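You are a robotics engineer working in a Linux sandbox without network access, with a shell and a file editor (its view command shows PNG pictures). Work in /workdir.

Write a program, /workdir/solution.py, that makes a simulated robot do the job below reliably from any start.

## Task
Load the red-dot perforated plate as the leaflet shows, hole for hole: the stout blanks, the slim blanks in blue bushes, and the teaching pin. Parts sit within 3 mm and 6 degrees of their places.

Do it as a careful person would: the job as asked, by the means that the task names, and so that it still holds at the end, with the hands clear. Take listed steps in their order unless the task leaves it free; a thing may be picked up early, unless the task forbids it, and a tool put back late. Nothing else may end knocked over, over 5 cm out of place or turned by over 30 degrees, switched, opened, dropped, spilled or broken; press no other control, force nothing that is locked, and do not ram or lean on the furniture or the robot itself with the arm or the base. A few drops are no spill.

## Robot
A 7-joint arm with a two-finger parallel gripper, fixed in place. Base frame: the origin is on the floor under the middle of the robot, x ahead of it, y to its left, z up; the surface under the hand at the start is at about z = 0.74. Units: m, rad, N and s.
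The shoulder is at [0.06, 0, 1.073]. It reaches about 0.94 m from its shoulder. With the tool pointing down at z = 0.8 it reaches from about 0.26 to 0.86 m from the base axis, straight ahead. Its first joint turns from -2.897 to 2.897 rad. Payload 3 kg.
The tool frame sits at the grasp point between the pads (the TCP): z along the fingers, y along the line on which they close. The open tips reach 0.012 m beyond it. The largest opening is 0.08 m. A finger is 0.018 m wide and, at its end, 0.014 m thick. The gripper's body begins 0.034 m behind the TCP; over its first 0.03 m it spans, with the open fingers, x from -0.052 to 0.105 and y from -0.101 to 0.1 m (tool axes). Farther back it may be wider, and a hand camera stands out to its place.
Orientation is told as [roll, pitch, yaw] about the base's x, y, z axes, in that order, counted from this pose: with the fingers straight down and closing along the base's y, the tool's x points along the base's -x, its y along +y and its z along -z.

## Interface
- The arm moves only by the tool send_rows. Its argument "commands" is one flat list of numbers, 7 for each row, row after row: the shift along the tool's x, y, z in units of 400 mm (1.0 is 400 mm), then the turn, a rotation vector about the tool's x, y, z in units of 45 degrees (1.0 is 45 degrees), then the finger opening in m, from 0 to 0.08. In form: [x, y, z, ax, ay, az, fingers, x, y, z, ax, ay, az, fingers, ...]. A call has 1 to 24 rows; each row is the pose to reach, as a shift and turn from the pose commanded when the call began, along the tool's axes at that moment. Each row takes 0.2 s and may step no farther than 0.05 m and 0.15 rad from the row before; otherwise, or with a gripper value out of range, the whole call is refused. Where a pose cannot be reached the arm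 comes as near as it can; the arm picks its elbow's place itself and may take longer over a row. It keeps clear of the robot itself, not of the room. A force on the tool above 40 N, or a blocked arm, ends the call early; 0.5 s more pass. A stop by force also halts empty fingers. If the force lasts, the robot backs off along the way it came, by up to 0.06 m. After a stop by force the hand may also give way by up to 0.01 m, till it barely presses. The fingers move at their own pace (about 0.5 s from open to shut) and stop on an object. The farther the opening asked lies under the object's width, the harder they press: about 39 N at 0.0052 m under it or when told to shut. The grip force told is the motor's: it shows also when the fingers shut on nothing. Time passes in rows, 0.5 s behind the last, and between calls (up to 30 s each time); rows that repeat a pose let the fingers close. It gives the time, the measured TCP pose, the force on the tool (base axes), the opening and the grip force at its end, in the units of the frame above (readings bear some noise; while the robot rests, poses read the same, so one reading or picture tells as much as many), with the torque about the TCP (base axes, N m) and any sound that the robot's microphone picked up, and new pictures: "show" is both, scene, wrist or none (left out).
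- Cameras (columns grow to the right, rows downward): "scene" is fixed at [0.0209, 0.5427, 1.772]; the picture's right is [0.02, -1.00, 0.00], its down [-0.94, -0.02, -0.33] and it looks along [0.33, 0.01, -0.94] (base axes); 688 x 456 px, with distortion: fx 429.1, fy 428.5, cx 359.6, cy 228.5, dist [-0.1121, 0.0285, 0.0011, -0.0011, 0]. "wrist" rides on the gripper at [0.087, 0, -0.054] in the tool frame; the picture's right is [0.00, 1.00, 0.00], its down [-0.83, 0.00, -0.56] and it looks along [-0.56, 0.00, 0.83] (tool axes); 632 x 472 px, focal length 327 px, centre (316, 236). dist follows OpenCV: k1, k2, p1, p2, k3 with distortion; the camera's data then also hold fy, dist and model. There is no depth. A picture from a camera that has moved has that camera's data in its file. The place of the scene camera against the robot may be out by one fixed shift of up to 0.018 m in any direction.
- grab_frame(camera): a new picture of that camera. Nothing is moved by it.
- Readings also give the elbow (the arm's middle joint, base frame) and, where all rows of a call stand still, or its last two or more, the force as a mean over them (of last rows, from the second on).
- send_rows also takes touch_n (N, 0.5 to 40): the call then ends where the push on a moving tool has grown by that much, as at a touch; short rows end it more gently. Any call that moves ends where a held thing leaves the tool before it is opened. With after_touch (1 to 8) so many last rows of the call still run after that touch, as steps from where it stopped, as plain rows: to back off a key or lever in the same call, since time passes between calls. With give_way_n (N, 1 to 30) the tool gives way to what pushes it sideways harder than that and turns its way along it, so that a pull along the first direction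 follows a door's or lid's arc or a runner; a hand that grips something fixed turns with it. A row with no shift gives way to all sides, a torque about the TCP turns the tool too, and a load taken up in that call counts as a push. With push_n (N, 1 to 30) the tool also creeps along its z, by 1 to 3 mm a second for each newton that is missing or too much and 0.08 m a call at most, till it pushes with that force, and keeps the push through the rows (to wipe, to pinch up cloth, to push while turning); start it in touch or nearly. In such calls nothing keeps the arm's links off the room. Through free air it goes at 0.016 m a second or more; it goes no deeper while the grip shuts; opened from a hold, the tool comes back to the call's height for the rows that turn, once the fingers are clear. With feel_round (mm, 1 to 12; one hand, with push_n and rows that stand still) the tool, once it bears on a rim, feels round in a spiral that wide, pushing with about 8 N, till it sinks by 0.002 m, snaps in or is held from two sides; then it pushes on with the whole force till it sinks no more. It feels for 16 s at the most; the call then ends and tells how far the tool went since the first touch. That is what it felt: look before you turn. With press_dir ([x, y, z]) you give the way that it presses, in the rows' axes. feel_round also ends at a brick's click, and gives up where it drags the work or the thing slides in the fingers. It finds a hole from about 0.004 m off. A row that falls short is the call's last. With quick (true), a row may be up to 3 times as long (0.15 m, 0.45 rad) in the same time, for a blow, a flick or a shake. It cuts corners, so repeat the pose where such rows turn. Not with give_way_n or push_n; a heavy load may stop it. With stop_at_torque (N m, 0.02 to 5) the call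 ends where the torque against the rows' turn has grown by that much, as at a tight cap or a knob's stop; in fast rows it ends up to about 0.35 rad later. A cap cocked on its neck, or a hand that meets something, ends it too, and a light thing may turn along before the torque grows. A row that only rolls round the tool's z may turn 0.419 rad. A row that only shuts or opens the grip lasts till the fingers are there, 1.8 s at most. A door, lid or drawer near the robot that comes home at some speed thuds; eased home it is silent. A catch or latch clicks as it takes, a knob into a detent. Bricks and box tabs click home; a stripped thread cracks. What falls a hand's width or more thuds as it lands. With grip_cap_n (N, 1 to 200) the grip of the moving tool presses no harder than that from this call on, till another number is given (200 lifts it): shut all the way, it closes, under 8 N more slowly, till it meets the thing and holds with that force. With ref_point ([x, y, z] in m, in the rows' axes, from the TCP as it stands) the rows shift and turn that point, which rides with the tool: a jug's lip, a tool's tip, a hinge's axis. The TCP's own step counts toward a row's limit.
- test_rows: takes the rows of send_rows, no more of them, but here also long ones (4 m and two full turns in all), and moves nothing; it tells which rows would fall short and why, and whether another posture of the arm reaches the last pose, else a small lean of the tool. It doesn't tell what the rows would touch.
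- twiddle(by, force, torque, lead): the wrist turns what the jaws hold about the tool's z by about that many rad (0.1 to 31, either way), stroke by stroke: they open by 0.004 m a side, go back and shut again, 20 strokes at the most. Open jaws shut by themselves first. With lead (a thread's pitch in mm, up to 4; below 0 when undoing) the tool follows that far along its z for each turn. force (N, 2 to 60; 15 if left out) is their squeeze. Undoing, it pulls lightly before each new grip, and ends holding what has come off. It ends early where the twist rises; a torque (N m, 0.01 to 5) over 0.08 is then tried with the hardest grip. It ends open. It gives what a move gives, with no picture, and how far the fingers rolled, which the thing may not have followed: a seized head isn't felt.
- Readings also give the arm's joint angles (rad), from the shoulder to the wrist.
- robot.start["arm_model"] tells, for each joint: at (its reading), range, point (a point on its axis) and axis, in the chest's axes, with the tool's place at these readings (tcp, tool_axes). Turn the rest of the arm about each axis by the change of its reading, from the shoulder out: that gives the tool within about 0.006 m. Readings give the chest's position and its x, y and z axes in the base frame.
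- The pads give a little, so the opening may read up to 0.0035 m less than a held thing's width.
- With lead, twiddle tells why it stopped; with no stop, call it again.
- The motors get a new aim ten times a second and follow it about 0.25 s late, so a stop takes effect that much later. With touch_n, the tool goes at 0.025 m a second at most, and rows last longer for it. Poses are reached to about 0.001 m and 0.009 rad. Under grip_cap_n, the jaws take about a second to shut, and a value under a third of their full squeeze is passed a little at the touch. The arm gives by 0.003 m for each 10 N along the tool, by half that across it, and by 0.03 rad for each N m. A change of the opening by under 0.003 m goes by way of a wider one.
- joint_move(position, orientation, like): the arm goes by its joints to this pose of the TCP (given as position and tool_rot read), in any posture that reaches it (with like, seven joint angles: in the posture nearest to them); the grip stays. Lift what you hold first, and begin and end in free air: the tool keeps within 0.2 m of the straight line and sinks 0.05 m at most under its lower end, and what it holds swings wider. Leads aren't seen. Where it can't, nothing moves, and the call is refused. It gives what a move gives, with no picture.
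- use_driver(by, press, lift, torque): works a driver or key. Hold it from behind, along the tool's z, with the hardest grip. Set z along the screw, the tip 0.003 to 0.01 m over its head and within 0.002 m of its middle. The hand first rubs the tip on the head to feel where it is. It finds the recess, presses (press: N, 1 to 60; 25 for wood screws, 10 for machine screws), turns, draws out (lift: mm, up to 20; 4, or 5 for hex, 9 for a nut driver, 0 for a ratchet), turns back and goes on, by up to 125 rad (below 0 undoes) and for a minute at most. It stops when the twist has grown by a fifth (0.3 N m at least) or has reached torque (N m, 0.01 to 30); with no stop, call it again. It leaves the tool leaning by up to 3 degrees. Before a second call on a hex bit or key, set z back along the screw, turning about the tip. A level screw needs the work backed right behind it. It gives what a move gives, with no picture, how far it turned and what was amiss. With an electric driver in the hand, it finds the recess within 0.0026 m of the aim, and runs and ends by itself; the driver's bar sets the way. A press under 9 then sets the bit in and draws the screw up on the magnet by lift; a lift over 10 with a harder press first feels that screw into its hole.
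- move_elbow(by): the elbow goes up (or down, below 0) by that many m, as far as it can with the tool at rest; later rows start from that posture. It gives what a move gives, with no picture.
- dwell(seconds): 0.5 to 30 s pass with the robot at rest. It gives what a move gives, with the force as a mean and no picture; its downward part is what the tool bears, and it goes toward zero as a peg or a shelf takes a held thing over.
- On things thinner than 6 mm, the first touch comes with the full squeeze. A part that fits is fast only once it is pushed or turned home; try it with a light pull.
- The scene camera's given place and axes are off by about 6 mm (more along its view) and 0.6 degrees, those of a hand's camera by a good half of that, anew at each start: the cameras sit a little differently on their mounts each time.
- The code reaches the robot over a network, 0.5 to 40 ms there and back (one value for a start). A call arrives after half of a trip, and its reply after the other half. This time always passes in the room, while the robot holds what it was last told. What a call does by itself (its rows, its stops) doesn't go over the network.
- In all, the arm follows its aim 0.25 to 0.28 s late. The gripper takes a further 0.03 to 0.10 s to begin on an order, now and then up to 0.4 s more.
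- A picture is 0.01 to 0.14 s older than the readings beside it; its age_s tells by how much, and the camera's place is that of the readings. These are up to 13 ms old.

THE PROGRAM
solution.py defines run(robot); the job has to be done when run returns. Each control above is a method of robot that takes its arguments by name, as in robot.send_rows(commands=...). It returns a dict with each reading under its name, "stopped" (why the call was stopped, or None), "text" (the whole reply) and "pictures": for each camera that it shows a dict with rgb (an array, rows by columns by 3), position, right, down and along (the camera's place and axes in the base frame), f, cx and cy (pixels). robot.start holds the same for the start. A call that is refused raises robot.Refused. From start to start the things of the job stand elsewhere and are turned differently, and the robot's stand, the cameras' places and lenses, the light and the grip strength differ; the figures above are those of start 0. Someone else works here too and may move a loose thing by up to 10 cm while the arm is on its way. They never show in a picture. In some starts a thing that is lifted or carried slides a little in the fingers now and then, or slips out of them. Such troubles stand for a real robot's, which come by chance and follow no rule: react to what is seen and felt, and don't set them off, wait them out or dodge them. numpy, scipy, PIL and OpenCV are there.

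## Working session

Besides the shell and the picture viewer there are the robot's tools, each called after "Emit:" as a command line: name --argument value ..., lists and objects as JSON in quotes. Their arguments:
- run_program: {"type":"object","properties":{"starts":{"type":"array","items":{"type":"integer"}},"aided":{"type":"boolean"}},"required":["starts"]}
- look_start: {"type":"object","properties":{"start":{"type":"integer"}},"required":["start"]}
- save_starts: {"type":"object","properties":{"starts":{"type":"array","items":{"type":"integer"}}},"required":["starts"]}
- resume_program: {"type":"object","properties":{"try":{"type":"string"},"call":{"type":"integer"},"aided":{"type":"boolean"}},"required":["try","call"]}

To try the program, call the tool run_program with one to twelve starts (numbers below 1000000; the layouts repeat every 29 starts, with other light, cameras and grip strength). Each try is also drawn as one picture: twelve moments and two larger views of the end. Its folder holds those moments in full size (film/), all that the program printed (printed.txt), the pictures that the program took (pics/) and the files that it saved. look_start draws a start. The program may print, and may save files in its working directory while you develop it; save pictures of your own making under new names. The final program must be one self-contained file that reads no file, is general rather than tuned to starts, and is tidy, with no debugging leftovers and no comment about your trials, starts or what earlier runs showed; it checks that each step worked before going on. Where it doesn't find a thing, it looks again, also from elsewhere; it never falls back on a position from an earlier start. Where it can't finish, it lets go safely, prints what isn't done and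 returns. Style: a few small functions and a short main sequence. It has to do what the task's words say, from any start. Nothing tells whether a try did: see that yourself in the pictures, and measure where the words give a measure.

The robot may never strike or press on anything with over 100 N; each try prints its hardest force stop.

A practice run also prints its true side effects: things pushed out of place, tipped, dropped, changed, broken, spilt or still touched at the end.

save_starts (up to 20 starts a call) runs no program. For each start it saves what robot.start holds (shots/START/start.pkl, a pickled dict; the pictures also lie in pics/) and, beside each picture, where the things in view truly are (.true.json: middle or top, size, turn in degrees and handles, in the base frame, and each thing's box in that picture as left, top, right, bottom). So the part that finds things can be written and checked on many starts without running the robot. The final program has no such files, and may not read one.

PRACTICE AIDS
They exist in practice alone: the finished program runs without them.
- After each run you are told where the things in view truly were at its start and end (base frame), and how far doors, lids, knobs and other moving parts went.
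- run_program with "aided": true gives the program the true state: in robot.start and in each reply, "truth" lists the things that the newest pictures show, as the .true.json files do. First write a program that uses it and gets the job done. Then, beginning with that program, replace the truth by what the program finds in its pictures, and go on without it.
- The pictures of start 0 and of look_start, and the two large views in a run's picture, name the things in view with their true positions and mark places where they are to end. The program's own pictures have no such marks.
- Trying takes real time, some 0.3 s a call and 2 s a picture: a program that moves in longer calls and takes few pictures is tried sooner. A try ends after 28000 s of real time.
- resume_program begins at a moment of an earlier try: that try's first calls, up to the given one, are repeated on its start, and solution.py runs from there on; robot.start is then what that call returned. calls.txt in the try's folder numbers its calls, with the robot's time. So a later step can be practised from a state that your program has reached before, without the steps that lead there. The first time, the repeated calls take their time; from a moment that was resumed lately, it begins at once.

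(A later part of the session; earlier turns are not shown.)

```bash
cd /workdir && ls && wc -l main.py && cmp main.py tmp/main_v6d.py && echo same
```

```text
__pycache__
base.py
calls.py
close.py
cmd_.py
data.py
dev.py
droptest.py
ed.py
ex.py
fallen.py
fartest.py
held.py
lay.py
leant.py
lookat.py
main.py
mem.py
mont.py
moved.py
off.py
off2.py
pics
pl.py
pl2.py
posture.py
probe.py
rel.py
rel2.py
rounds.py
runs
see.py
sets
sets.py
shots
skewtest.py
slips.py
sm.sh
sm2.sh
sm3.sh
solution.py
stage.json
stage.py
start0
stress.py
stub.py
t1.py
t10.py
t11.py
t12.py
t13.py
t14.py
t15.py
t16.py
t17.py
t18.py
t19.py
t2.py
t20.py
t21.py
t22.py
t23.py
t24.py
t25.py
t26.py
t27.py
t28.py
t3.py
t30.py
t31.py
t4.py
t5.py
t6.py
t7.py
t8.py
t9.py
tight.py
tmp
verify.py
watch.py
1227 main.py
same
```

```bash
cd /workdir && sed -n 1,420p main.py
```

```text
"""Loads the red-dot perforated plate as the leaflet shows.

The hand's camera is calibrated on the plate's holes. Everything else is found by fitting known outlines to its
pictures. The robot looks round, loads part after part, and looks round again whenever a step fails and at the end.
A pose of the tool is (x, y, z, yaw, pitch); the fingers always close along a level line.
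"""
from contextlib import suppress
from copy import copy
from dataclasses import dataclass, field, replace
from itertools import product

import cv2
import numpy as np
from scipy.optimize import least_squares
from scipy.spatial.transform import Rotation


class Mishap(Exception):
    """A step did not go as planned."""


# ---------------------------------------------------------------- geometry

UP = np.array([0.0, 0.0, 1.0])
TOOL_DOWN = np.diag([-1.0, 1.0, -1.0])
SHOULDER = np.array([0.06, 0.0, 1.073])


def turned(yaw, pitch=0.0):
    return Rotation.from_euler('yz', np.stack(np.broadcast_arrays(pitch, yaw), -1)).as_matrix()


def unit(v):
    return v / (np.linalg.norm(v, axis=-1, keepdims=True) + 1e-12)


def wrap(angle):
    return (angle + np.pi) % (2 * np.pi) - np.pi


def azimuth(p):
    return np.arctan2(p[..., 1] - SHOULDER[1], p[..., 0] - SHOULDER[0])


def polar(az, radius, z):
    return np.array([SHOULDER[0] + radius * np.cos(az), SHOULDER[1] + radius * np.sin(az), z])


def circle(n):
    a = np.arange(n) * 2 * np.pi / n
    return np.c_[np.cos(a), np.sin(a), np.zeros(n)]


def box(x, y, z, step=np.inf):
    """Points on the faces of a box (in mm), the corners alone unless a step is given."""
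    lines = [np.linspace(a, b, int(abs(b - a) / step) + 2) for a, b in (x, y, z)]
    points = np.stack(np.meshgrid(*lines), -1).reshape(-1, 3)
    return points[((points == points.min(0)) | (points == points.max(0))).any(1)] / 1000


def lathe(*rings):
    """Points of a turned piece, from rings given as (height, radius) in mm."""
    return np.concatenate([circle(32) * r + h * UP for h, r in rings]) / 1000


# ---------------------------------------------------------------- the things of the job

# Each thing is a list of convex pieces. A part stands on its foot, the end that goes into the hole. The plate is
# counted from the middle of its rims, the leaflet and its "from above" panel from the red dot on that panel.
SHAPES = {
    'stout': [lathe((0, 5.4), (1.3, 6.72), (98.8, 6.72), (100, 5.6))],
    'bush': [lathe((0, 5.1), (1.8, 6.8), (21.5, 6.8)), lathe((21.5, 10.33), (32.7, 10.33), (33.2, 9.85))],
    'slim': [lathe((0, 3), (0.9, 3.82), (79.1, 3.82), (80, 3))],
    'pin': [lathe((0, 5.2), (1.5, 6.65), (27, 6.65)), lathe((27, 7.5), (30, 10.1), (67.7, 10.1), (69.6, 8.2))],
    'narrow holder': [box((-90, 90), (-35, 35), (30, 30))],
    'wide holder': [box((-90, 90), (-45, 45), (30, 30))],
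    'plate': [box((-120, 120), (-95, 95), (-39.3, -27.3)), box((-95, 95), (-75, 75), (-27.3, 0.7))],
    'panel': [box((-5.5, 125.5), (-5.3, 98.2), (0, 0))],
    'leaflet': [box((-277, 146), (w, w + 6), (-300 * (w > 270), 0)) for w in range(-24, 282, 6)]}
TOPS = {  # the faces that hide other things
    'narrow holder': box((-88, 88), (-33, 33), (30, 30), 1.5),
    'wide holder': box((-88, 88), (-43, 43), (30, 30), 1.5),
    'plate': box((-93, 93), (-73, 73), (0, 0), 1.5),
    'leaflet': box((-275, 144), (-22, 276), (0, 0), 1.5)}
PIN_TIP = lathe((70, 4), (82, 4))  # an obstacle, but no part of the outline that is sought


@dataclass(frozen=True)
class Part:
    """What is known of a kind of part."""
    length: float
    width: float  # where it is gripped
    grip: float  # height of that place above the foot
    sink: float  # depth of the foot under the plate's rims when it is home
    mouth: float = 0.0  # height over the rims of the opening that takes it
    lean: float = np.pi / 2  # from upright, when it lies
    skew: float = 0.7  # the most by which it may then lie askew between the fingers, and still swing in line


PARTS = {'stout': Part(0.100, 0.014, 0.081, 0.0243),  # in the order of the leaflet's steps
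         'bush': Part(0.033, 0.021, 0.0275, 0.0208, lean=1.42, skew=0),
         'slim': Part(0.080, 0.008, 0.061, 0.0243, mouth=0.0122),
         'pin': Part(0.082, 0.021, 0.056, 0.0243, skew=0.35)}
HOLES = np.array([[(c - 3) * 0.023, (r - 2.5) * 0.0234, 0.0] for r in range(6) for c in range(7)])
HOLE_RADIUS = 0.0075
RED_DOT = np.array([-0.087, -0.0673, 0.0])
RIM = 0.0393  # over the bench
PANEL_SCALE, PANEL_DOT, PANEL_SLOPE = 0.69, 0.022, 1.05


@dataclass(eq=False)
class Body:
    """A thing at its place."""
    kind: str
    at: np.ndarray
    axes: np.ndarray
    floor: float = 0.0  # what is lower than this is hidden
    score: float = 0.0  # share of its outline that the pictures show
    reach_down: float = 0.0  # how much nearer to its foot than usual a part is gripped
    overhang: float = 0.0  # and how much nearer to the ends of the fingers, if they lean

    def place(self, points):
        return self.at + points @ self.axes.T

    def along(self, height):
        return self.at + self.axes[:, 2] * height

    def moved(self, step):
        return replace(self, at=self.at + step[:3], axes=Rotation.from_rotvec(step[3:]).as_matrix() @ self.axes)

    @property
    def grip(self):
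        return PARTS[self.kind].grip - self.reach_down

    @property
    def middle(self):
        return self.along(PARTS[self.kind].length / 2) if self.kind in PARTS else self.at

    @property
    def core(self):
        return self.along(np.arange(0, PARTS[self.kind].length, 0.004)[:, None])

    @property
    def fallen(self):
        return abs(self.axes[2, 2]) < 0.9

    @property
    def heading(self):
        return np.arctan2(self.axes[1, 2], self.axes[0, 2])


@dataclass
class Scene:
    """What the robot knows of the bench."""
    plate: Body = None
    leaflet: Body = None
    plan: list = field(default_factory=list)  # (kind, hole) in the order of loading
    filled: list = field(default_factory=list)
    holders: list = field(default_factory=list)
    loose: list = field(default_factory=list)
    missed: list = field(default_factory=list)  # (part, pose) of grasps that failed
    spot: np.ndarray = None  # a free place on the bench
    first_views: list = field(default_factory=list)

    @property
    def bench(self):
        return self.plate.at[2] - RIM

    @property
    def fixtures(self):
        return [self.plate, self.leaflet] + self.holders

    @property
    def empty(self):
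        return [place for place in self.plan if place not in self.filled]

    @property
    def seated(self):
        return [self.seat(*place) for place in self.filled]

    def seat(self, kind, hole):
        """The part as it is to stand in that hole."""
        foot = self.plate.place(HOLES[hole]) - PARTS[kind].sink * UP
        return Body(kind, foot, np.eye(3), self.plate.at[2] + PARTS[kind].mouth)

    def misses(self, part):
        """The poses in which this part could not be gripped."""
        return [pose for other, pose in self.missed if np.linalg.norm(other.middle - part.middle) < 0.008]

    def relief(self, margin=0.0, without=None):
        """Gives a function that tells how high things stand within the margin of any points."""
        def cells(points):
            return (points[..., :2] * 1000 + offset).astype(np.int32)

        heights, offset = np.full((1500, 1500), self.bench, np.float32), np.float32(750.5 - 1000 * self.plate.at[:2])
        things = [thing for thing in self.fixtures + self.seated + self.loose if thing is not without]
        pieces = [thing.place(piece) for thing in things for piece in SHAPES[thing.kind]]
        pieces += [thing.place(PIN_TIP) for thing in things if thing.kind == 'pin']
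        for piece in sorted(pieces, key=lambda p: p[:, 2].max()):
            hull = cv2.convexHull(cells(piece))
            cv2.fillConvexPoly(heights, hull, piece[:, 2].max())
            cv2.polylines(heights, [hull], True, piece[:, 2].max(), max(1, int(2000 * margin)))
        return lambda points: heights.take(cells(points) @ np.int32([1, len(heights)]), mode='clip')


# ---------------------------------------------------------------- pictures

CAMERA_AT = np.array([0.087, 0.0, -0.054])
CAMERA_ALONG = np.array([-0.563, 0.0, 0.8265])
LEVELS = 64  # steps to each grey level of a smoothed picture
DISC = cv2.getStructuringElement(cv2.MORPH_ELLIPSE, (7, 7))
INK = {'bush': (0, -1.5, 1.5), 'pin': (-0.3, -0.5, -0.2), 'panel': (-0.2, -0.2, -0.2),
       'narrow holder': (0.6, 0.2, 0.4), 'wide holder': (0.6, 0.2, 0.4)}


def fingers(opening, step=np.inf):
    """The pieces of both fingers, in the tool's frame."""
    h = opening * 500
    one = [box((-9, 9), (h, h + 15), (-8, 12), step), box((-10, 10), (h + 2, h + 21), (-21, -8), step),
           box((-11, 11), (h + 2, h + 27), (-36, -21), step)]
    return one + [piece * [1, -1, 1] for piece in one]


def sample(image, uv):
    """The image's values at any px."""
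    flat = uv.reshape(-1, 2).astype(np.float32)
    grid = np.concatenate([flat, np.zeros((1024 - len(flat) % 1024, 2), np.float32)]).reshape(-1, 1024, 2)
    values = cv2.remap(image, grid, None, cv2.INTER_LINEAR).reshape((-1,) + image.shape[2:])
    return values[:len(flat)].reshape(uv.shape[:-1] + image.shape[2:])


class View:
    """A picture of the hand's camera. Colours are scaled so that the plate's grey is 100."""

    def __init__(self, picture, arm):
        self.pixels, self.gain = cv2.GaussianBlur(picture['rgb'].astype(np.uint16) * LEVELS, (0, 0), 0.7), arm.gain
        self.f, self.centre = picture['f'], np.array([picture['cx'], picture['cy']])
        self.told_at = arm.tcp + arm.axes @ CAMERA_AT
        self.told_axes = Rotation.from_matrix([picture[k] for k in ('right', 'down', 'along')]).as_matrix()
        self.remount(arm.mount)
        hidden = np.zeros(self.pixels.shape[:2], np.uint8)
        for piece in fingers(arm.reading['opening']):
            cv2.fillConvexPoly(hidden, cv2.convexHull(self.project(arm.tcp + piece @ arm.axes.T).astype(np.int32)), 1)
        hidden[[0, -1]] = hidden[:, [0, -1]] = 1
        self.depth = 2 - 2 * cv2.dilate(hidden, np.ones((9, 9))).astype(np.float32)  # how far each px sees

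    def colour(self, uv):
        return sample(self.pixels, uv) * self.gain

    def remount(self, mount):
        self.at = self.told_at + mount[:3] @ self.told_axes
        self.axes = Rotation.from_rotvec(mount[3:]).as_matrix() @ self.told_axes

    def project(self, points):
        c = (points - self.at) @ self.axes.T
        return self.f * c[..., :2] / np.maximum(c[..., 2:], 0.005) + self.centre

    def locate(self, points):
        """The px of the points, and whether they are in sight."""
        uv = self.project(points)
        return uv, abs((points - self.at) @ self.axes[2]) < sample(self.depth, uv)

    def sees(self, points):
        return self.locate(points)[1]

    def hide_behind(self, things):
        """Takes what lies behind the tops of these things out of sight."""
        points = np.concatenate([thing.place(TOPS[thing.kind]) for thing in things])
        uv, seen = self.locate(points)
        depth = np.full_like(self.depth, 2)
        np.minimum.at(depth, tuple(uv[seen].round().astype(int).T[::-1]), (points[seen] - self.at) @ self.axes[2])
        self.depth = np.minimum(self.depth, cv2.erode(depth, np.ones((5, 5))) + 0.012)

    def on_level(self, uv, z):
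        ray = np.append((uv - self.centre) / self.f, 1) @ self.axes
        return self.at + ray * (z - self.at[2]) / min(ray[2], -1e-3)

    def news(self, earlier, z):
        """A copy that shows only what has changed since the nearest earlier view, on white and without highlights."""
        twin = min(earlier, key=lambda v: np.linalg.norm(v.at - self.at))
        uv = np.float32(self.centre + 150 * circle(4)[:, :2])
        warp = cv2.getPerspectiveTransform(np.float32([twin.project(self.on_level(p, z)) for p in uv]), uv)
        now, before = np.float32([self.pixels, cv2.warpPerspective(twin.pixels, warp, self.depth.shape[::-1])])
        change = cv2.morphologyEx((abs(now - before) / (now + before + 10 * LEVELS)).max(2), cv2.MORPH_CLOSE, DISC)
        view, white, matt = copy(self), 160 / self.gain, cv2.morphologyEx(now, cv2.MORPH_OPEN, DISC)
        view.pixels = np.uint16(white + (matt - white) * (6 * change[..., None]).clip(0, 1))
        return view

    def red_spots(self, z):
        r, g, b = cv2.split(self.pixels * self.gain)
        _, _, stats, centres = cv2.connectedComponentsWithStats(np.uint8(r - np.maximum(g, b) > 0.25 * r + 6))
        return [self.on_level(c, z) for c, s in zip(centres[1:], stats[1:]) if 8 <= s[4] <= 2500]


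def tinted(kind, views, points):
    """For each point, the share of the views in which it has the colour of that kind of thing."""
    votes = looks = 0
    for view in views:
        uv, seen = view.locate(points)
        r, g, b = np.moveaxis(view.colour(uv), -1, 0)
        blue, dark, green = b > 1.3 * g + 2, g + b < 55, 2 * g > 1.1 * (r + b)
        metal = ~(blue | dark) & (g < np.where(green, 65, 120))  # it may mirror the bench, but dimly
        tints = {'bush': blue, 'pin': dark, 'bench': green & ~dark, 'stout': metal, 'slim': metal}
        votes, looks = votes + (seen & tints.get(kind, ~(blue | green) & (g > 90))), looks + seen
    return votes / (looks + 0.2)


def nearest(views, body, count):
    """The views that show the body best."""
    return sorted(views, key=lambda v: np.linalg.norm(v.at - body.at) + ~v.sees(body.middle))[:count]


def outline(view, body, spacing=2):
    """Points of the body's silhouette that the view can show, with their outward normals in the picture."""
    points, normals, rims = [], [], []
    for piece in SHAPES[body.kind]:
        corners = body.place(piece)
        flat = view.project(corners).astype(np.float32)
        a = cv2.convexHull(flat, returnPoints=False).ravel()
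        b = np.roll(a, -1)
        length = np.linalg.norm(flat[b] - flat[a], axis=1) + 1e-9
        out = (flat[b] - flat[a]) @ [[0, -1], [1, 0]] / length[:, None]
        stops = np.arange(0.5, min(length.sum(), 3000) - 0.1, spacing)
        along = np.interp(stops, np.r_[0, length.cumsum()], np.arange(len(a) + 1))
        k, t = along.astype(int), (along % 1)[:, None]
        points.append(corners[a[k]] * (1 - t) + corners[b[k]] * t)
        normals.append(out[k])
        rims.append((out, (out * flat[a]).sum(1)))
    points, normals = np.concatenate(points), np.concatenate(normals)
    uv, keep = view.locate(points)
    keep &= points[:, 2] > body.floor
    for out, limit in rims:
        keep &= ((uv + normals) @ out.T - limit).max(1) > 0
    return points[keep], normals[keep]


def contrast(body, inside, outside):
    """How much a colour stands out from its neighbour in the way that this thing does."""
    step = inside - outside
    if body.kind in INK:
        return (step @ np.float32(INK[body.kind])).clip(0)
    if abs(body.axes[2, 2]) > 0.99:  # a standing blank has dark sides and a bright top
        return np.sqrt(step ** 2 @ np.float32([0.4] * 3))
    darker, less_green = step @ np.float32([-0.2, -0.9, 0]), step @ np.float32([1.7, -3.4, 1.7])
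    return darker.clip(0) + less_green.clip(0)


def edges(view, body, reach):
    """For each point of the outline: px to the edge in the picture, its strength, px per move of the body, height."""
    points, normals = outline(view, body)
    offsets = np.arange(-reach - 1.5, reach + 1.6, 0.5)
    colour = view.colour(view.project(points)[:, None] + normals[:, None] * offsets[:, None])
    rise, offsets = contrast(body, colour[:, :-2], colour[:, 2:]), offsets[1:-1]
    peak = (rise / (1 + (offsets / reach) ** 2))[:, 2:-2].argmax(1) + 2
    near = rise ** 3 * (abs(offsets - offsets[peak, None]) < 1.1) + 1e-9
    strength = rise[np.arange(len(peak)), peak] / (0.04 * colour.mean((1, 2)) + 1.5)
    c, arms = (points - view.at) @ view.axes.T, points - body.at
    push = view.f / c[:, 2:] * np.c_[normals, -(normals * c[:, :2]).sum(1) / c[:, 2]] @ view.axes
    moves = np.c_[push, np.cross(arms, push)]
    return near @ offsets / near.sum(1), 1 - 1 / (1 + strength ** 2), moves, arms @ body.axes[:, 2]


def fit(body, views, slack, reaches=(6, 4, 3, 3, 3)):
    """Moves the body onto its edges in the views. The columns of slack are its likely moves (shift and turn)."""
    x = np.zeros(slack.shape[1])
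    for reach in reaches:
        found = [edges(view, body.moved(slack @ x), reach) for view in views]
        miss, strength, moves, height = map(np.concatenate, zip(*found))
        moves, step = moves @ slack, 0 * x
        for scale in (reach, reach / 2, reach / 4, reach / 4):
            weighted = moves.T * strength / (1 + ((miss - moves @ step) / scale) ** 2) ** 2
            step = np.linalg.solve(weighted @ moves + np.eye(len(x)), weighted @ miss - x)
        x += step
    agreement = strength / (1 + (miss - moves @ step) ** 4)
    score = agreement.sum() / (len(miss) + 10)
    if body.kind in PARTS:  # its two ends count as much as its sides
        for end in (height < 0.002, height > SHAPES[body.kind][-1][-1, 2] - 0.002):
            score *= ((agreement[end].sum() + 5 * score + 1e-9) / ((end.sum() + 5) * score + 1e-9)) ** 0.3
    return replace(body.moved(slack @ x), score=score)


def refit(body, views, reaches=(6, 4, 3, 3, 3)):
    """Fits a thing that rests on something."""
    tilt = 0.05 if body.kind in PARTS and abs(body.axes[2, 2]) < 0.99 else 0.001
    return fit(body, views, np.diag([0.002, 0.002, 0.0005 + 0.02 * tilt, tilt, tilt, 0.1]), reaches)


# ---------------------------------------------------------------- the plate and the leaflet

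def find_plate(view, bench=0.74):
    """The plate as the best grid of dark holes beside a red spot."""
    web = np.array([[0, 0, 0], [1, 0, 0], [-1, 0, 0], [0, 1, 0], [0, -1, 0]]) * 0.0116
    turns = turned(np.radians(np.arange(360)))
    points = np.einsum('aij,hkj->ahki', turns, HOLES[:, None] + web - RED_DOT)
    best = Body('plate', UP, np.eye(3))
    for dot in view.red_spots(bench + RIM):
        uv, seen = view.locate(dot + points)
        light = view.colour(uv).mean(-1)
        hole, between = light[..., 0], light[..., 1:].min(2)
        score = (seen.all(2) * ((between > 1.3 * hole + 3) + (between - hole) / (between + hole + 5))).mean(1)
        if score.max() > best.score:
            axes = turns[score.argmax()]
            best = Body('plate', dot - axes @ RED_DOT, axes, score=score.max())
    return best


def hole_centres(view, holes, reach):
    """The px of the middles of those holes whose rims show whole, by their numbers."""
    spokes, radii = circle(32), HOLE_RADIUS + np.linspace(-reach, reach, 41)
    uv, seen = view.locate(holes[:, None, None] + spokes[:, None] * radii[:, None])
    light = view.colour(uv).mean(-1)
    rise = np.diff(np.minimum(light, np.median(light[..., -1], axis=1)[:, None, None]), axis=2).clip(0)
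    radii = (radii[1:] + radii[:-1]) / 2
    weight = rise ** 2 * (abs(radii - radii[rise.argmax(2)][..., None]) <= 0.0007) + 1e-9
    rims = (weight * radii).sum(2) / weight.sum(2)
    basis, found = np.c_[spokes[:, :2], np.ones(32)], {}
    for h in np.flatnonzero(seen.all((1, 2))):
        miss = np.zeros(32)
        for _ in range(6):
            w = 1 / np.hypot(1, miss / 0.0002)
```

```bash
cd /workdir && sed -n 420,830p main.py
```

```text
            w = 1 / np.hypot(1, miss / 0.0002)
            x = np.linalg.lstsq(basis * w[:, None], rims[h] * w, rcond=None)[0]
            miss = basis @ x - rims[h]
        if np.mean(abs(miss) < 0.0006) > 0.75 and abs(x[2] - HOLE_RADIUS) < 0.0009:
            found[h] = view.project(holes[h] + [x[0], x[1], 0])
    return found


def calibrate(arm, views, last_seen):
    """Finds the plate's place, how the camera sits on its mount and its white balance; gives the plate."""
    guesses = [(v, p) for v in views if (p := find_plate(v)).score > 0.7]
    if len(guesses) < 4:  # something may be lying on the red dot
        guesses = [(v, last_seen) for v in views if v.sees(last_seen.at)]
    plate = max((p for _, p in guesses), key=lambda p: p.score)
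    x = np.r_[arm.mount, plate.at, np.arctan2(plate.axes[1, 0], plate.axes[0, 0])]

    def misses(x):
        holes, out = x[6:9] + HOLES @ turned(x[9]).T, [x[:3] / 0.01, x[3:6] / 0.02]
        for view, found in seen:
            view.remount(x[:6])
            out += [(view.project(holes[list(found)]) - list(found.values())).ravel()] if found else []
        return np.concatenate(out)

    for reach in (0.004, 0.0025, 0.002):
        seen = [(v, hole_centres(v, p.place(HOLES), reach)) for v, p in guesses]
        if sum(len(found) for _, found in seen) < 50:
            raise Mishap('the holes of the plate do not show well')
        x = least_squares(misses, x, loss='soft_l1', f_scale=0.3, x_scale=0.001).x
        plate = Body('plate', x[6:9], turned(x[9]))
        guesses = [(v, plate) for v, _ in guesses]
    webs = plate.place(HOLES + [0.0115, 0.0117, 0])
    greys = np.concatenate([sample(v.pixels, v.project(webs))[v.sees(webs)] for v, _ in guesses])
    arm.mount, arm.gain = x[:6], np.float32(100 / np.median(greys, axis=0))
    for view in views:
        view.remount(arm.mount)
        view.gain = arm.gain
    return plate


def find_panel(views, plate):
    """The leaflet's picture of the plate from above, as the best dark oblong with a red spot in its corner."""
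    slack, slope = np.diag([0.005, 0.005, 0.001, 0.005, 0.005, 0.1]), Rotation.from_euler('x', PANEL_SLOPE).as_matrix()
    guesses = [fit(Body('panel', dot, turned(azimuth(plate.at) - np.pi / 2 + yaw) @ slope), [view], slack, (10, 4))
               for view in views for dot in view.red_spots(plate.at[2] - RIM + PANEL_DOT)
               if 0.1 < np.linalg.norm(dot - plate.at) < 0.4 for yaw in np.linspace(-0.6, 0.6, 7)]
    panels = [fit(g, views, slack) for g in sorted(guesses, key=lambda g: -g.score)[:8]]
    if not panels or max(p.score for p in panels) < 0.5:
        raise Mishap('the leaflet does not show well')
    return max(panels, key=lambda p: p.score)


def read_plan(views, panel):
    """Which part goes into which hole: a bright disc is a stout blank, a blue ring a bush, a dark disc the pin."""
    radii = np.array([0.002, 0.0055, 0.0125])[:, None, None]
    rings = panel.place(PANEL_SCALE * ((HOLES - RED_DOT)[:, None, None] + circle(12) * radii))
    looks = [[] for _ in HOLES]
    for view in views:
        uv, seen = view.locate(rings)
        core, ring, web = np.median(view.colour(uv) + 1, axis=2).swapaxes(0, 1)
        for h in np.flatnonzero(seen.all((1, 2))):
            looks[h].append([core[h, 1] / web[h, 1], ring[h, 1] / web[h, 1], ring[h, 2] / ring[h, 0]])
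    if not all(looks):
        raise Mishap('part of the plan is hidden')
    tones = np.array([np.median(look, axis=0) for look in looks])
    core, ring, blue = (tones / np.median(tones, axis=0)).T
    bush = blue > 1.3
    marks = {'stout': ~bush & (core > 1.2) & (ring > 0.85), 'bush': bush, 'slim': bush, 'pin': ~bush & (ring < 0.85)}
    if not all(m.any() for m in marks.values()):
        raise Mishap('the plan cannot be read')
    return [(kind, int(hole)) for kind in PARTS for hole in np.flatnonzero(marks[kind])]


def see_plate(scene, view):
    """Follows small shifts of the plate by those holes that the view shows steeply enough."""
    holes = scene.plate.place(HOLES)
    steep = view.sees(holes) & (unit(view.at - holes)[:, 2] > 0.5)
    found = {h: uv for h, uv in hole_centres(view, holes, 0.0035).items() if steep[h]}
    if len(found) < 3 and steep.sum() > 20:
        raise Mishap('the plate is no longer where it was')
    if len(found) < 5:
        return
    seen = np.array([view.on_level(uv, scene.plate.at[2]) for uv in found.values()])

    def shifted(x):
        return scene.plate.moved(np.r_[x[:2], 0, 0, 0, x[2] * 10])

    x = least_squares(lambda x: np.r_[(shifted(x).place(HOLES[list(found)]) - seen).ravel(), 0.3 * x[2]],
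                      np.zeros(3), loss='soft_l1', f_scale=0.0002).x
    scene.plate = shifted(x)


# ---------------------------------------------------------------- loose things

def postures(kind, fallen):
    """Ways in which a thing may rest: its axes, and its place from the point where it meets the surface."""
    if kind not in PARTS:
        return [(axes, 0 * UP) for axes in turned(np.arange(0, np.pi, 0.08))]
    part, points = PARTS[kind], np.concatenate(SHAPES[kind])
    if not fallen:
        return [(np.eye(3), 0 * UP), (np.eye(3), -part.sink * UP)]
    step = 0.008 / part.length
    leans = part.lean + step * np.arange(-int(1 / step), 1 + int(1 / step) * (kind in INK))
    ways = [(axes, -axes @ points[(points @ axes[2]).argmin()])
            for lean in leans for axes in turned(np.arange(0, 2 * np.pi, step), lean)]
    if kind == 'bush':  # on its head
        ways.append((turned(0, np.pi), part.length * UP))
    if kind == 'slim':  # aslant in a hole that has no bush
        ways += [(axes, -part.sink * axes[:, 2]) for axes in turned(np.arange(0, 2 * np.pi, 0.3), 0.3)]
    return ways


def borne(part, feet, axis, reliefs):
    """Whether a fallen part would be clear of other things, and held up on both sides of its middle."""
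    line = feet[:, None] + np.linspace(0, part.length, 11)[:, None] * axis
    held = line[..., 2] - reliefs[1](line) < part.width / 2 + 0.003
    return (line[..., 2] > reliefs[0](line)).all(1) & held[:, :6].any(1) & held[:, 5:].any(1)


def search(kind, views, cells, scene, fallen=False):
    """Tries the thing's outline in each posture on the cells where its colour shows; gives the best for each tile."""
    part, reliefs, guesses = PARTS.get(kind), (scene.relief(), scene.relief(0.008)), []
    probes = np.outer([0.6, 0.8, 0.4], UP) * part.length if part else SHAPES[kind][0][::2] * [0.9, 0.75, 1]
    near = 0.004 * circle(4) + (0.006 if part else 0.03) * UP
    cells = cells[np.max([tinted(kind, views, cells + step) for step in near], axis=0) > 0.55]
    for axes, offset in postures(kind, fallen):
        fits = cells[cells[:, 2] + offset[2] > scene.bench - 0.001]
        if abs(axes[2, 2]) < 0.95:
            fits = fits[borne(part, fits + offset, axes[:, 2], reliefs)]
        for probe in probes:
            fits = fits[tinted(kind, views, fits + offset + axes @ probe) > 0.55] if len(fits) else fits
        tiles = np.floor(fits / [0.04, 0.04, 0.005]) @ [1, 1e3, 1e6]
        for group in (fits[tiles == tile] for tile in np.unique(tiles)):
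            body = Body(kind, group.mean(0) + offset, axes, group[0, 2] - 0.002)
            total, count = np.zeros(len(group)), 5
            for view in nearest(views, body, 4):
                points, normals = outline(view, body, 6 if part else 15)
                uv, gap = view.project(points + (group - group.mean(0))[:, None]), normals * (2 if part else 4)
                rise = contrast(body, view.colour(uv - gap), view.colour(uv + gap))
                total, count = total + (rise / (rise + 15)).sum(1), count + len(points)
            guesses.append(replace(body, at=group[total.argmax()] + offset, score=total.max() / count))
    return guesses


def clash(a, b):
    """Whether two things would take up the same room."""
    if a.kind not in PARTS:
        return np.linalg.norm(a.at - b.at) < 0.06
    return np.linalg.norm(a.core[:, None] - b.core, axis=2).min() < 0.3 * (PARTS[a.kind].width + PARTS[b.kind].width)


def best_fits(guesses, views, known, count):
    """Fits the best guesses that keep clear of known things, one for each place."""
    fitted, guesses = [], sorted(guesses, key=lambda g: -g.score)[:1500]
    guesses = [g for g in guesses if not any(clash(g, thing) for thing in known)]
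    while guesses and len(fitted) < count:
        rivals = [g for g in guesses if np.hypot(*(g.middle - guesses[0].middle)[:2]) < 0.016]
        fitted.append(max((refit(g, nearest(views, g, 6)) for g in rivals[:5]), key=lambda b: b.score))
        guesses = [g for g in guesses if g not in rivals and not (fitted[-1].score > 0.65 and clash(g, fitted[-1]))]
    return fitted


def borne_out(fitted, known, bar):
    """Those fits that the pictures bear out and that clash with nothing better."""
    found = []
    for body in sorted(fitted, key=lambda b: -b.score):
        if body.score > bar and not any(clash(body, other) for other in known + found):
            found.append(body)
    return found


def find_parts(kind, views, cells, scene):
    """The loose parts of one kind. Fallen ones are sought if too few stand, or if they could be taken for standing."""
    wanted, known = sum(place[0] == kind for place in scene.empty), scene.seated + scene.loose
    fitted = best_fits(search(kind, views, cells, scene), views, known, 10) if wanted else []
    parts = borne_out(fitted, known, 0.5)
    if sum(kind != 'bush' and not scene.misses(part) for part in parts) < wanted:
        views = views if kind in INK else [view.news(scene.first_views, scene.bench + 0.02) for view in views]
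        fitted += best_fits(search(kind, views, cells, scene, fallen=True), views, known, 25)
    parts = borne_out(fitted, known, 0.4)
    wanted += sum(bool(scene.misses(part)) for part in parts)
    return [part for rank, part in enumerate(parts) if rank < wanted or part.score > 0.55]


def bench_cells(views, scene):
    """A grid of points 2 mm apart round the plate, which of them show bare bench, and which lie within its edges."""
    steps = np.arange(-0.62, 0.62, 0.002)
    grid = scene.plate.place(np.stack(np.meshgrid(steps, steps[120:-140], [-RIM]), -1)[:, :, 0])
    bare = cv2.morphologyEx(np.uint8(tinted('bench', views, grid) > 0.4), cv2.MORPH_OPEN, np.ones((9, 9)))
    within = cv2.fillConvexPoly(0 * bare, cv2.convexHull(cv2.findNonZero(bare)), 1)
    return grid, bare > 0, cv2.erode(within, np.ones((15, 15))) > 0


def find_things(views, scene):
    """Fills the scene with the holders, the parts that are home, the loose parts and a free spot."""
    scene.holders, scene.filled, scene.loose = [], [], []
    grid, bare, within = bench_cells(views, scene)
    cells = grid[::2, ::2][within[::2, ::2] & (scene.relief(0.02)(grid[::2, ::2]) < scene.bench + 0.001)]
    guesses = [g for kind in ('narrow holder', 'wide holder') for g in search(kind, views, cells, scene)]
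    scene.holders = borne_out(best_fits(guesses, views, [], 6), [], 0.5)[:2]
    for view in views:
        view.hide_behind(scene.fixtures)
    radius = np.linalg.norm((grid - SHOULDER)[..., :2], axis=-1)
    cells = grid[within & (radius < 0.93) & (scene.relief(0.008)(grid) == scene.relief(0.008, scene.leaflet)(grid))]
    cells[:, 2] = scene.relief()(cells)
    scene.filled = [place for place in scene.plan if is_home(scene.seat(*place), views)]
    for kind in ('bush', 'pin', 'stout', 'slim'):  # the plainest to see first
        scene.loose += find_parts(kind, views, cells, scene)
    room = cv2.distanceTransform(np.uint8(bare & (scene.relief(0.01)(grid) < scene.bench + 0.001)), cv2.DIST_L2, 5)
    merit = 0.002 * room.clip(0, 65) - 0.2 * abs(radius - 0.5) - 0.1 * np.linalg.norm(grid - scene.plate.at, axis=-1)
    scene.spot = grid.reshape(-1, 3)[merit.argmax()]


def is_home(seat, views):
    """Whether the part shows in its seat, and no better anywhere above it."""
    slack, views = np.diag([0.0005, 0.0005, 0.0003, 0.01, 0.01, 0]), nearest(views, seat, 6)
    guesses = [replace(seat, at=seat.along(height)) for height in (0, 0.004, 0.007, 0.01)]
    home, *higher = (fit(guess, views, slack, (4, 3, 3)).score for guess in guesses)
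    return home > max(0.35, max(higher) - 0.15 / len(views) ** 0.5)


# ---------------------------------------------------------------- planning

HAND = np.concatenate([box((-18, 18), (-102, 102), (-62, -34), 6), box((-33, 33), (-104, 104), (-105, -62), 8),
                       box((-53, -18), (-18, 18), (-62, -45), 6), box((72, 105), (-18, 18), (-62, -48), 6),
                       box((-53, 112), (-20, 20), (-105, -62), 7)])
REACH = 0.716  # from the shoulder to the wrist
GAP = 0.008  # by which the fingers open wider than a part
HOVER = 0.033  # height at which things are passed over
LOFT = 1.05  # height at which the hand is clear of everything
TOUCH = 20  # the least cost of a pose in which the hand may touch something
MARGINS = {0.012: 0.3, 0.006: 0.7, 0.003: 2, 0.001: TOUCH}  # and the cost of coming that near to anything
SKEWS = (0, 0.35, -0.35, 0.7, -0.7)


def tool_axes(poses):
    return turned(poses[..., 3], poses[..., 4]) @ TOOL_DOWN


def arm_line(poses):
    """Points along the middle of the arm from the hand to the forearm, and the span from shoulder to wrist."""
    z = tool_axes(poses)[..., 2]
    flange, knuckle = poses[:, :3] - 0.15 * z, poses[:, :3] - 0.207 * z
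    back = SHOULDER - knuckle
    wrist = knuckle + 0.088 * unit(back - z * (back * z).sum(1, keepdims=True))
    forearm = [wrist + d * unit(SHOULDER + 0.1 * UP - wrist) for d in (0, 0.05, 0.1, 0.15, 0.2)]
    return np.stack([flange, knuckle] + forearm, 1), np.linalg.norm(wrist - SHOULDER, axis=1)


def carried(poses, points):
    """Where points of the tool's frame are at each pose."""
    return poses[:, None, :3].astype(np.float32) + np.float32(points) @ np.float32(tool_axes(poses)).swapaxes(1, 2)


def lowest(part, pitch):
    """The height of the tool at which its finger tips just clear what the part stands on or in."""
    return part.floor + 0.0018 + 0.012 * np.cos(pitch) + 0.009 * abs(np.sin(pitch))


def grasp_pose(part, yaw, pitch):
    """The tool's pose that has the part between the pads, with the finger tips clear of what the part rests on."""
    pose = np.stack(np.broadcast_arrays(0, 0, 0, yaw, pitch), -1).astype(float)
    pose[..., :3] = part.along(part.grip) - (0.005 + part.overhang * (1 - UP)) * tool_axes(pose)[..., 2]
    pose[..., 2] = np.maximum(pose[..., 2], lowest(part, pitch) + 0.0017)
    return pose


def crowding(poses, opening, reliefs):
    """The cost of the nearness of fingers, hand and arm to other things."""
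    if len(poses) > 50:
        batches = np.array_split(poses, len(poses) // 40 + 1)
        return np.concatenate([crowding(batch, opening, reliefs) for batch in batches])
    tips = np.concatenate(fingers(opening, 3.5))
    points = carried(poses, np.r_[tips, HAND]).reshape(-1, 3)
    number, piece = np.divmod(np.arange(len(points), dtype=np.int32), len(tips) + len(HAND))
    line = arm_line(poses)[0]
    cost = 200 * (reliefs[0.05](line) + 0.06 - line[..., 2]).max(1, initial=0)
    for margin, price in MARGINS.items():
        near = points[:, 2] - reliefs[margin](points) < np.float32(margin) * (piece >= len(tips))
        points, number, piece = points[near], number[near], piece[near]
        cost += price * np.bincount(number, minlength=len(poses)) ** 0.15
    return cost


def strain(poses, avoid=()):
    """The cost of the arm's posture, which is endless out of reach, and of being near to poses that failed."""
    az, span, z = azimuth(poses), arm_line(poses)[1], tool_axes(poses)[..., 2]
    yaw, pitch = poses[:, 3:].T
    cost = 2 * pitch ** 2 + 0.5 * abs(pitch) + 0.05 * (yaw - az - 0.6) ** 2 + 30 * (span - 0.68).clip(0)
    for pose in avoid:
        cost += 4 * np.exp(-(((poses - pose) / [0.01, 0.01, 0.01, 0.4, 0.3]) ** 2).sum(1))
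    outward = z[:, 0] * np.cos(az) + z[:, 1] * np.sin(az)
    return np.where((span < REACH) & (outward < 0.45 + 0.6 * span), cost, np.inf)


def yaws_for(part, step, skew=0.0):
    """The yaws within the wrist's range; for a part that leans, in such steps from its heading."""
    az = azimuth(part.at)
    if abs(part.axes[2, 2]) > 0.99:
        return az + np.arange(-1.65, 3.25, 0.1)
    return az + np.arange((part.heading + skew - az + 1.7) % step - 1.7, 3.3, step)


def opening_for(part, yaw):
    """The opening with which the fingers pass the part, even if it lies askew."""
    askew = abs(part.axes[:, 2] @ turned(yaw)[:, 1])
    return (PARTS[part.kind].width + 0.018 * askew) / np.sqrt(1 - askew ** 2) + GAP


def may_swing(part, skew, reliefs):
    """Whether a part lies flat, with room to turn so far about the place where it is gripped."""
    usual, pivot = PARTS[part.kind], part.along(part.grip)
    swept = pivot + (part.core - pivot) @ turned(-skew * np.arange(0.2, 1.1, 0.1))
    free = (swept[..., 2] > reliefs[0.003 if usual.width < 0.01 else 0.006](swept)).all()
    return free and abs(part.axes[2, 2]) < 0.2 and abs(skew) <= usual.skew


def grasps(part, reliefs, avoid=(), skews=(0,)):
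    """For each angle between tool and part, in steps of 5 degrees: the cost and the pose of its cheapest grasp."""
    axis, usual, found = part.axes[:, 2], PARTS[part.kind], []
    for skew in (s for s in skews if s == 0 or may_swing(part, s, reliefs)):
        yaws = yaws_for(part, np.pi, skew)
        lean = np.arctan2(axis[0] * np.cos(yaws) + axis[1] * np.sin(yaws), axis[2])
        pitches = wrap(lean[:, None] + np.radians(np.arange(0, 360, 5)))
        k, angles = np.nonzero(abs(pitches) < 1.0)
        poses = grasp_pose(part, yaws[k], pitches[k, angles])
        cost, z = strain(poses, avoid) + 10 * abs(skew), tool_axes(poses)[..., 2]
        behind = np.maximum(*(((poses[:, :3] - part.along(h)) * z).sum(1) for h in (0, usual.length)))
        keep = (cost < np.inf) & (behind < 0.027)
        found += zip(angles[keep], cost[keep] + crowding(poses[keep], opening_for(part, yaws[0]), reliefs), poses[keep])
    return {angle: (cost, pose) for angle, cost, pose in sorted(found, key=lambda grasp: -grasp[1])}


def least(options):
    return min((cost for cost, _ in options.values()), default=np.inf)


def cheapest(picks, places):
    """The cost and both poses of the best pair of grasps that hold the part at the same angle."""
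    angles = [a for a in picks if a in places and places[a][0] < TOUCH]
    pairs = [(picks[a][0] + places[a][0], picks[a][1], places[a][1]) for a in angles]
    return min(pairs, key=lambda p: p[0], default=(np.inf, None, None))


def at_rest(part, scene, yaw=0.0, lean=0.0):
    """The part as it would stand or lie on the free spot."""
    part = replace(part, at=scene.spot, axes=turned(yaw, lean), floor=scene.bench - 0.002)
    bottom = min(part.place(piece)[:, 2].min() for piece in SHAPES[part.kind])
    return part.moved(np.r_[(scene.spot - part.middle)[:2], scene.bench - bottom, 0, 0, 0])


def surroundings(scene, part):
    """The reliefs of everything but the part, for each margin."""
    return {margin: scene.relief(margin, without=part) for margin in (*MARGINS, 0.05)}


def either_end(part):
    """The part, and also the other way round if it has fallen and is alike at both ends."""
    flipped = replace(part, at=part.along(PARTS[part.kind].length), axes=part.axes * [1, -1, -1])
    return [part, flipped] if part.fallen and part.kind not in INK else [part]


def holds(part):
    """The part with each way to hold it, the usual ones first."""
    downs = np.array([0, 0.15, 0.3] if part.fallen else [0]) * PARTS[part.kind].length
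    far = np.linalg.norm(part.along(part.grip) - SHOULDER) > 0.94
    near = [replace(end, reach_down=down) for down in downs for end in either_end(part)]
    return near + [replace(way, overhang=0.013) for way in near if far]


def ways(scene, part, seat, direct):
    """Ways to bring the part toward the seat: cost, the part as it is taken, both poses, and the goal."""
    reliefs, usual, best = surroundings(scene, part), PARTS[part.kind], np.inf
    homes = grasps(replace(seat, floor=seat.floor - 0.001), reliefs)
    rests = [(0, 0, 0)] + [(yaw, lean, usual.lean) for yaw in np.arange(12) * np.pi / 6 for lean in (usual.lean, 1.85)
                           if lean == usual.lean or part.kind == 'bush']
    for way in holds(part):
        picks, toll = grasps(way, reliefs, scene.misses(part), SKEWS), 2 + 2 * (way.reach_down > 0) + 400 * way.overhang
        if direct and not (way.reach_down or way.overhang):
            cost, pick, place = cheapest(picks, homes)
            best = min(best, cost)
            yield cost, way, pick, place, seat
        for yaw, lean, settled in rests:
            if least(picks) + toll + 3 < best:
                goal = at_rest(way, scene, yaw, lean)
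                cost, pick, place = cheapest(picks, grasps(goal, reliefs))
                cost += toll + cheapest(grasps(at_rest(part, scene, yaw, settled), reliefs), homes)[0]
                best = min(best, cost)
                yield cost, way, pick, place, goal


def shoves(scene, part):
    """Ways to push a fallen part lengthwise into the open with shut fingers. They have no goal."""
    usual, reliefs, all_things = PARTS[part.kind], surroundings(scene, part), surroundings(scene, None)
    choices = yaws_for(part, np.pi / 2), np.linspace(-0.6, 0.6, 5), np.linspace(-0.01, 0.01, 9), (0.02, 0.03)
    yaw, pitch, aside, back = (values.ravel() for values in np.meshgrid(*choices))
    for end, veer in product((0, 1), (-0.15, 0, 0.15)):
        ahead, left, _ = turned(part.heading + end * np.pi + veer).T
        contacts = grasp_pose(replace(part, reach_down=usual.grip - end * usual.length), yaw, pitch)
        contacts[:, :3] += np.outer(aside, left) + 0.0015 * UP
        bite = np.einsum('ni,nij->nj', part.along(end * usual.length) - contacts[:, :3], tool_axes(contacts))
        graze = 2000 * np.linalg.norm((abs(bite) - [0.009, 0.015, 0.012]).clip(0), axis=1)
        starts = contacts - np.outer(back, np.r_[ahead, 0, 0])
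        cost = np.where(graze < 3, strain(starts, scene.misses(part)) + crowding(starts, 0, all_things), np.inf)
        for far in np.arange(0.01, 0.22, 0.015):
            moved, ends = part.moved(np.r_[far * ahead, 0, 0, 0]), contacts + np.r_[(far - 0.01) * ahead, 0, 0]
            free = cost < TOUCH
            if not free.any() or (moved.core[:, 2] < reliefs[0.001](moved.core)).any():
                break
            cost[free] = np.maximum(cost[free], strain(ends[free]) + crowding(ends[free], 0, reliefs))
            best, then = (cost + graze).argmin(), min(least(grasps(way, reliefs)) for way in either_end(moved))
            yield 6 + 20 * far + cost[best] + graze[best] + 1.5 * then, part, starts[best], ends[best], None
```

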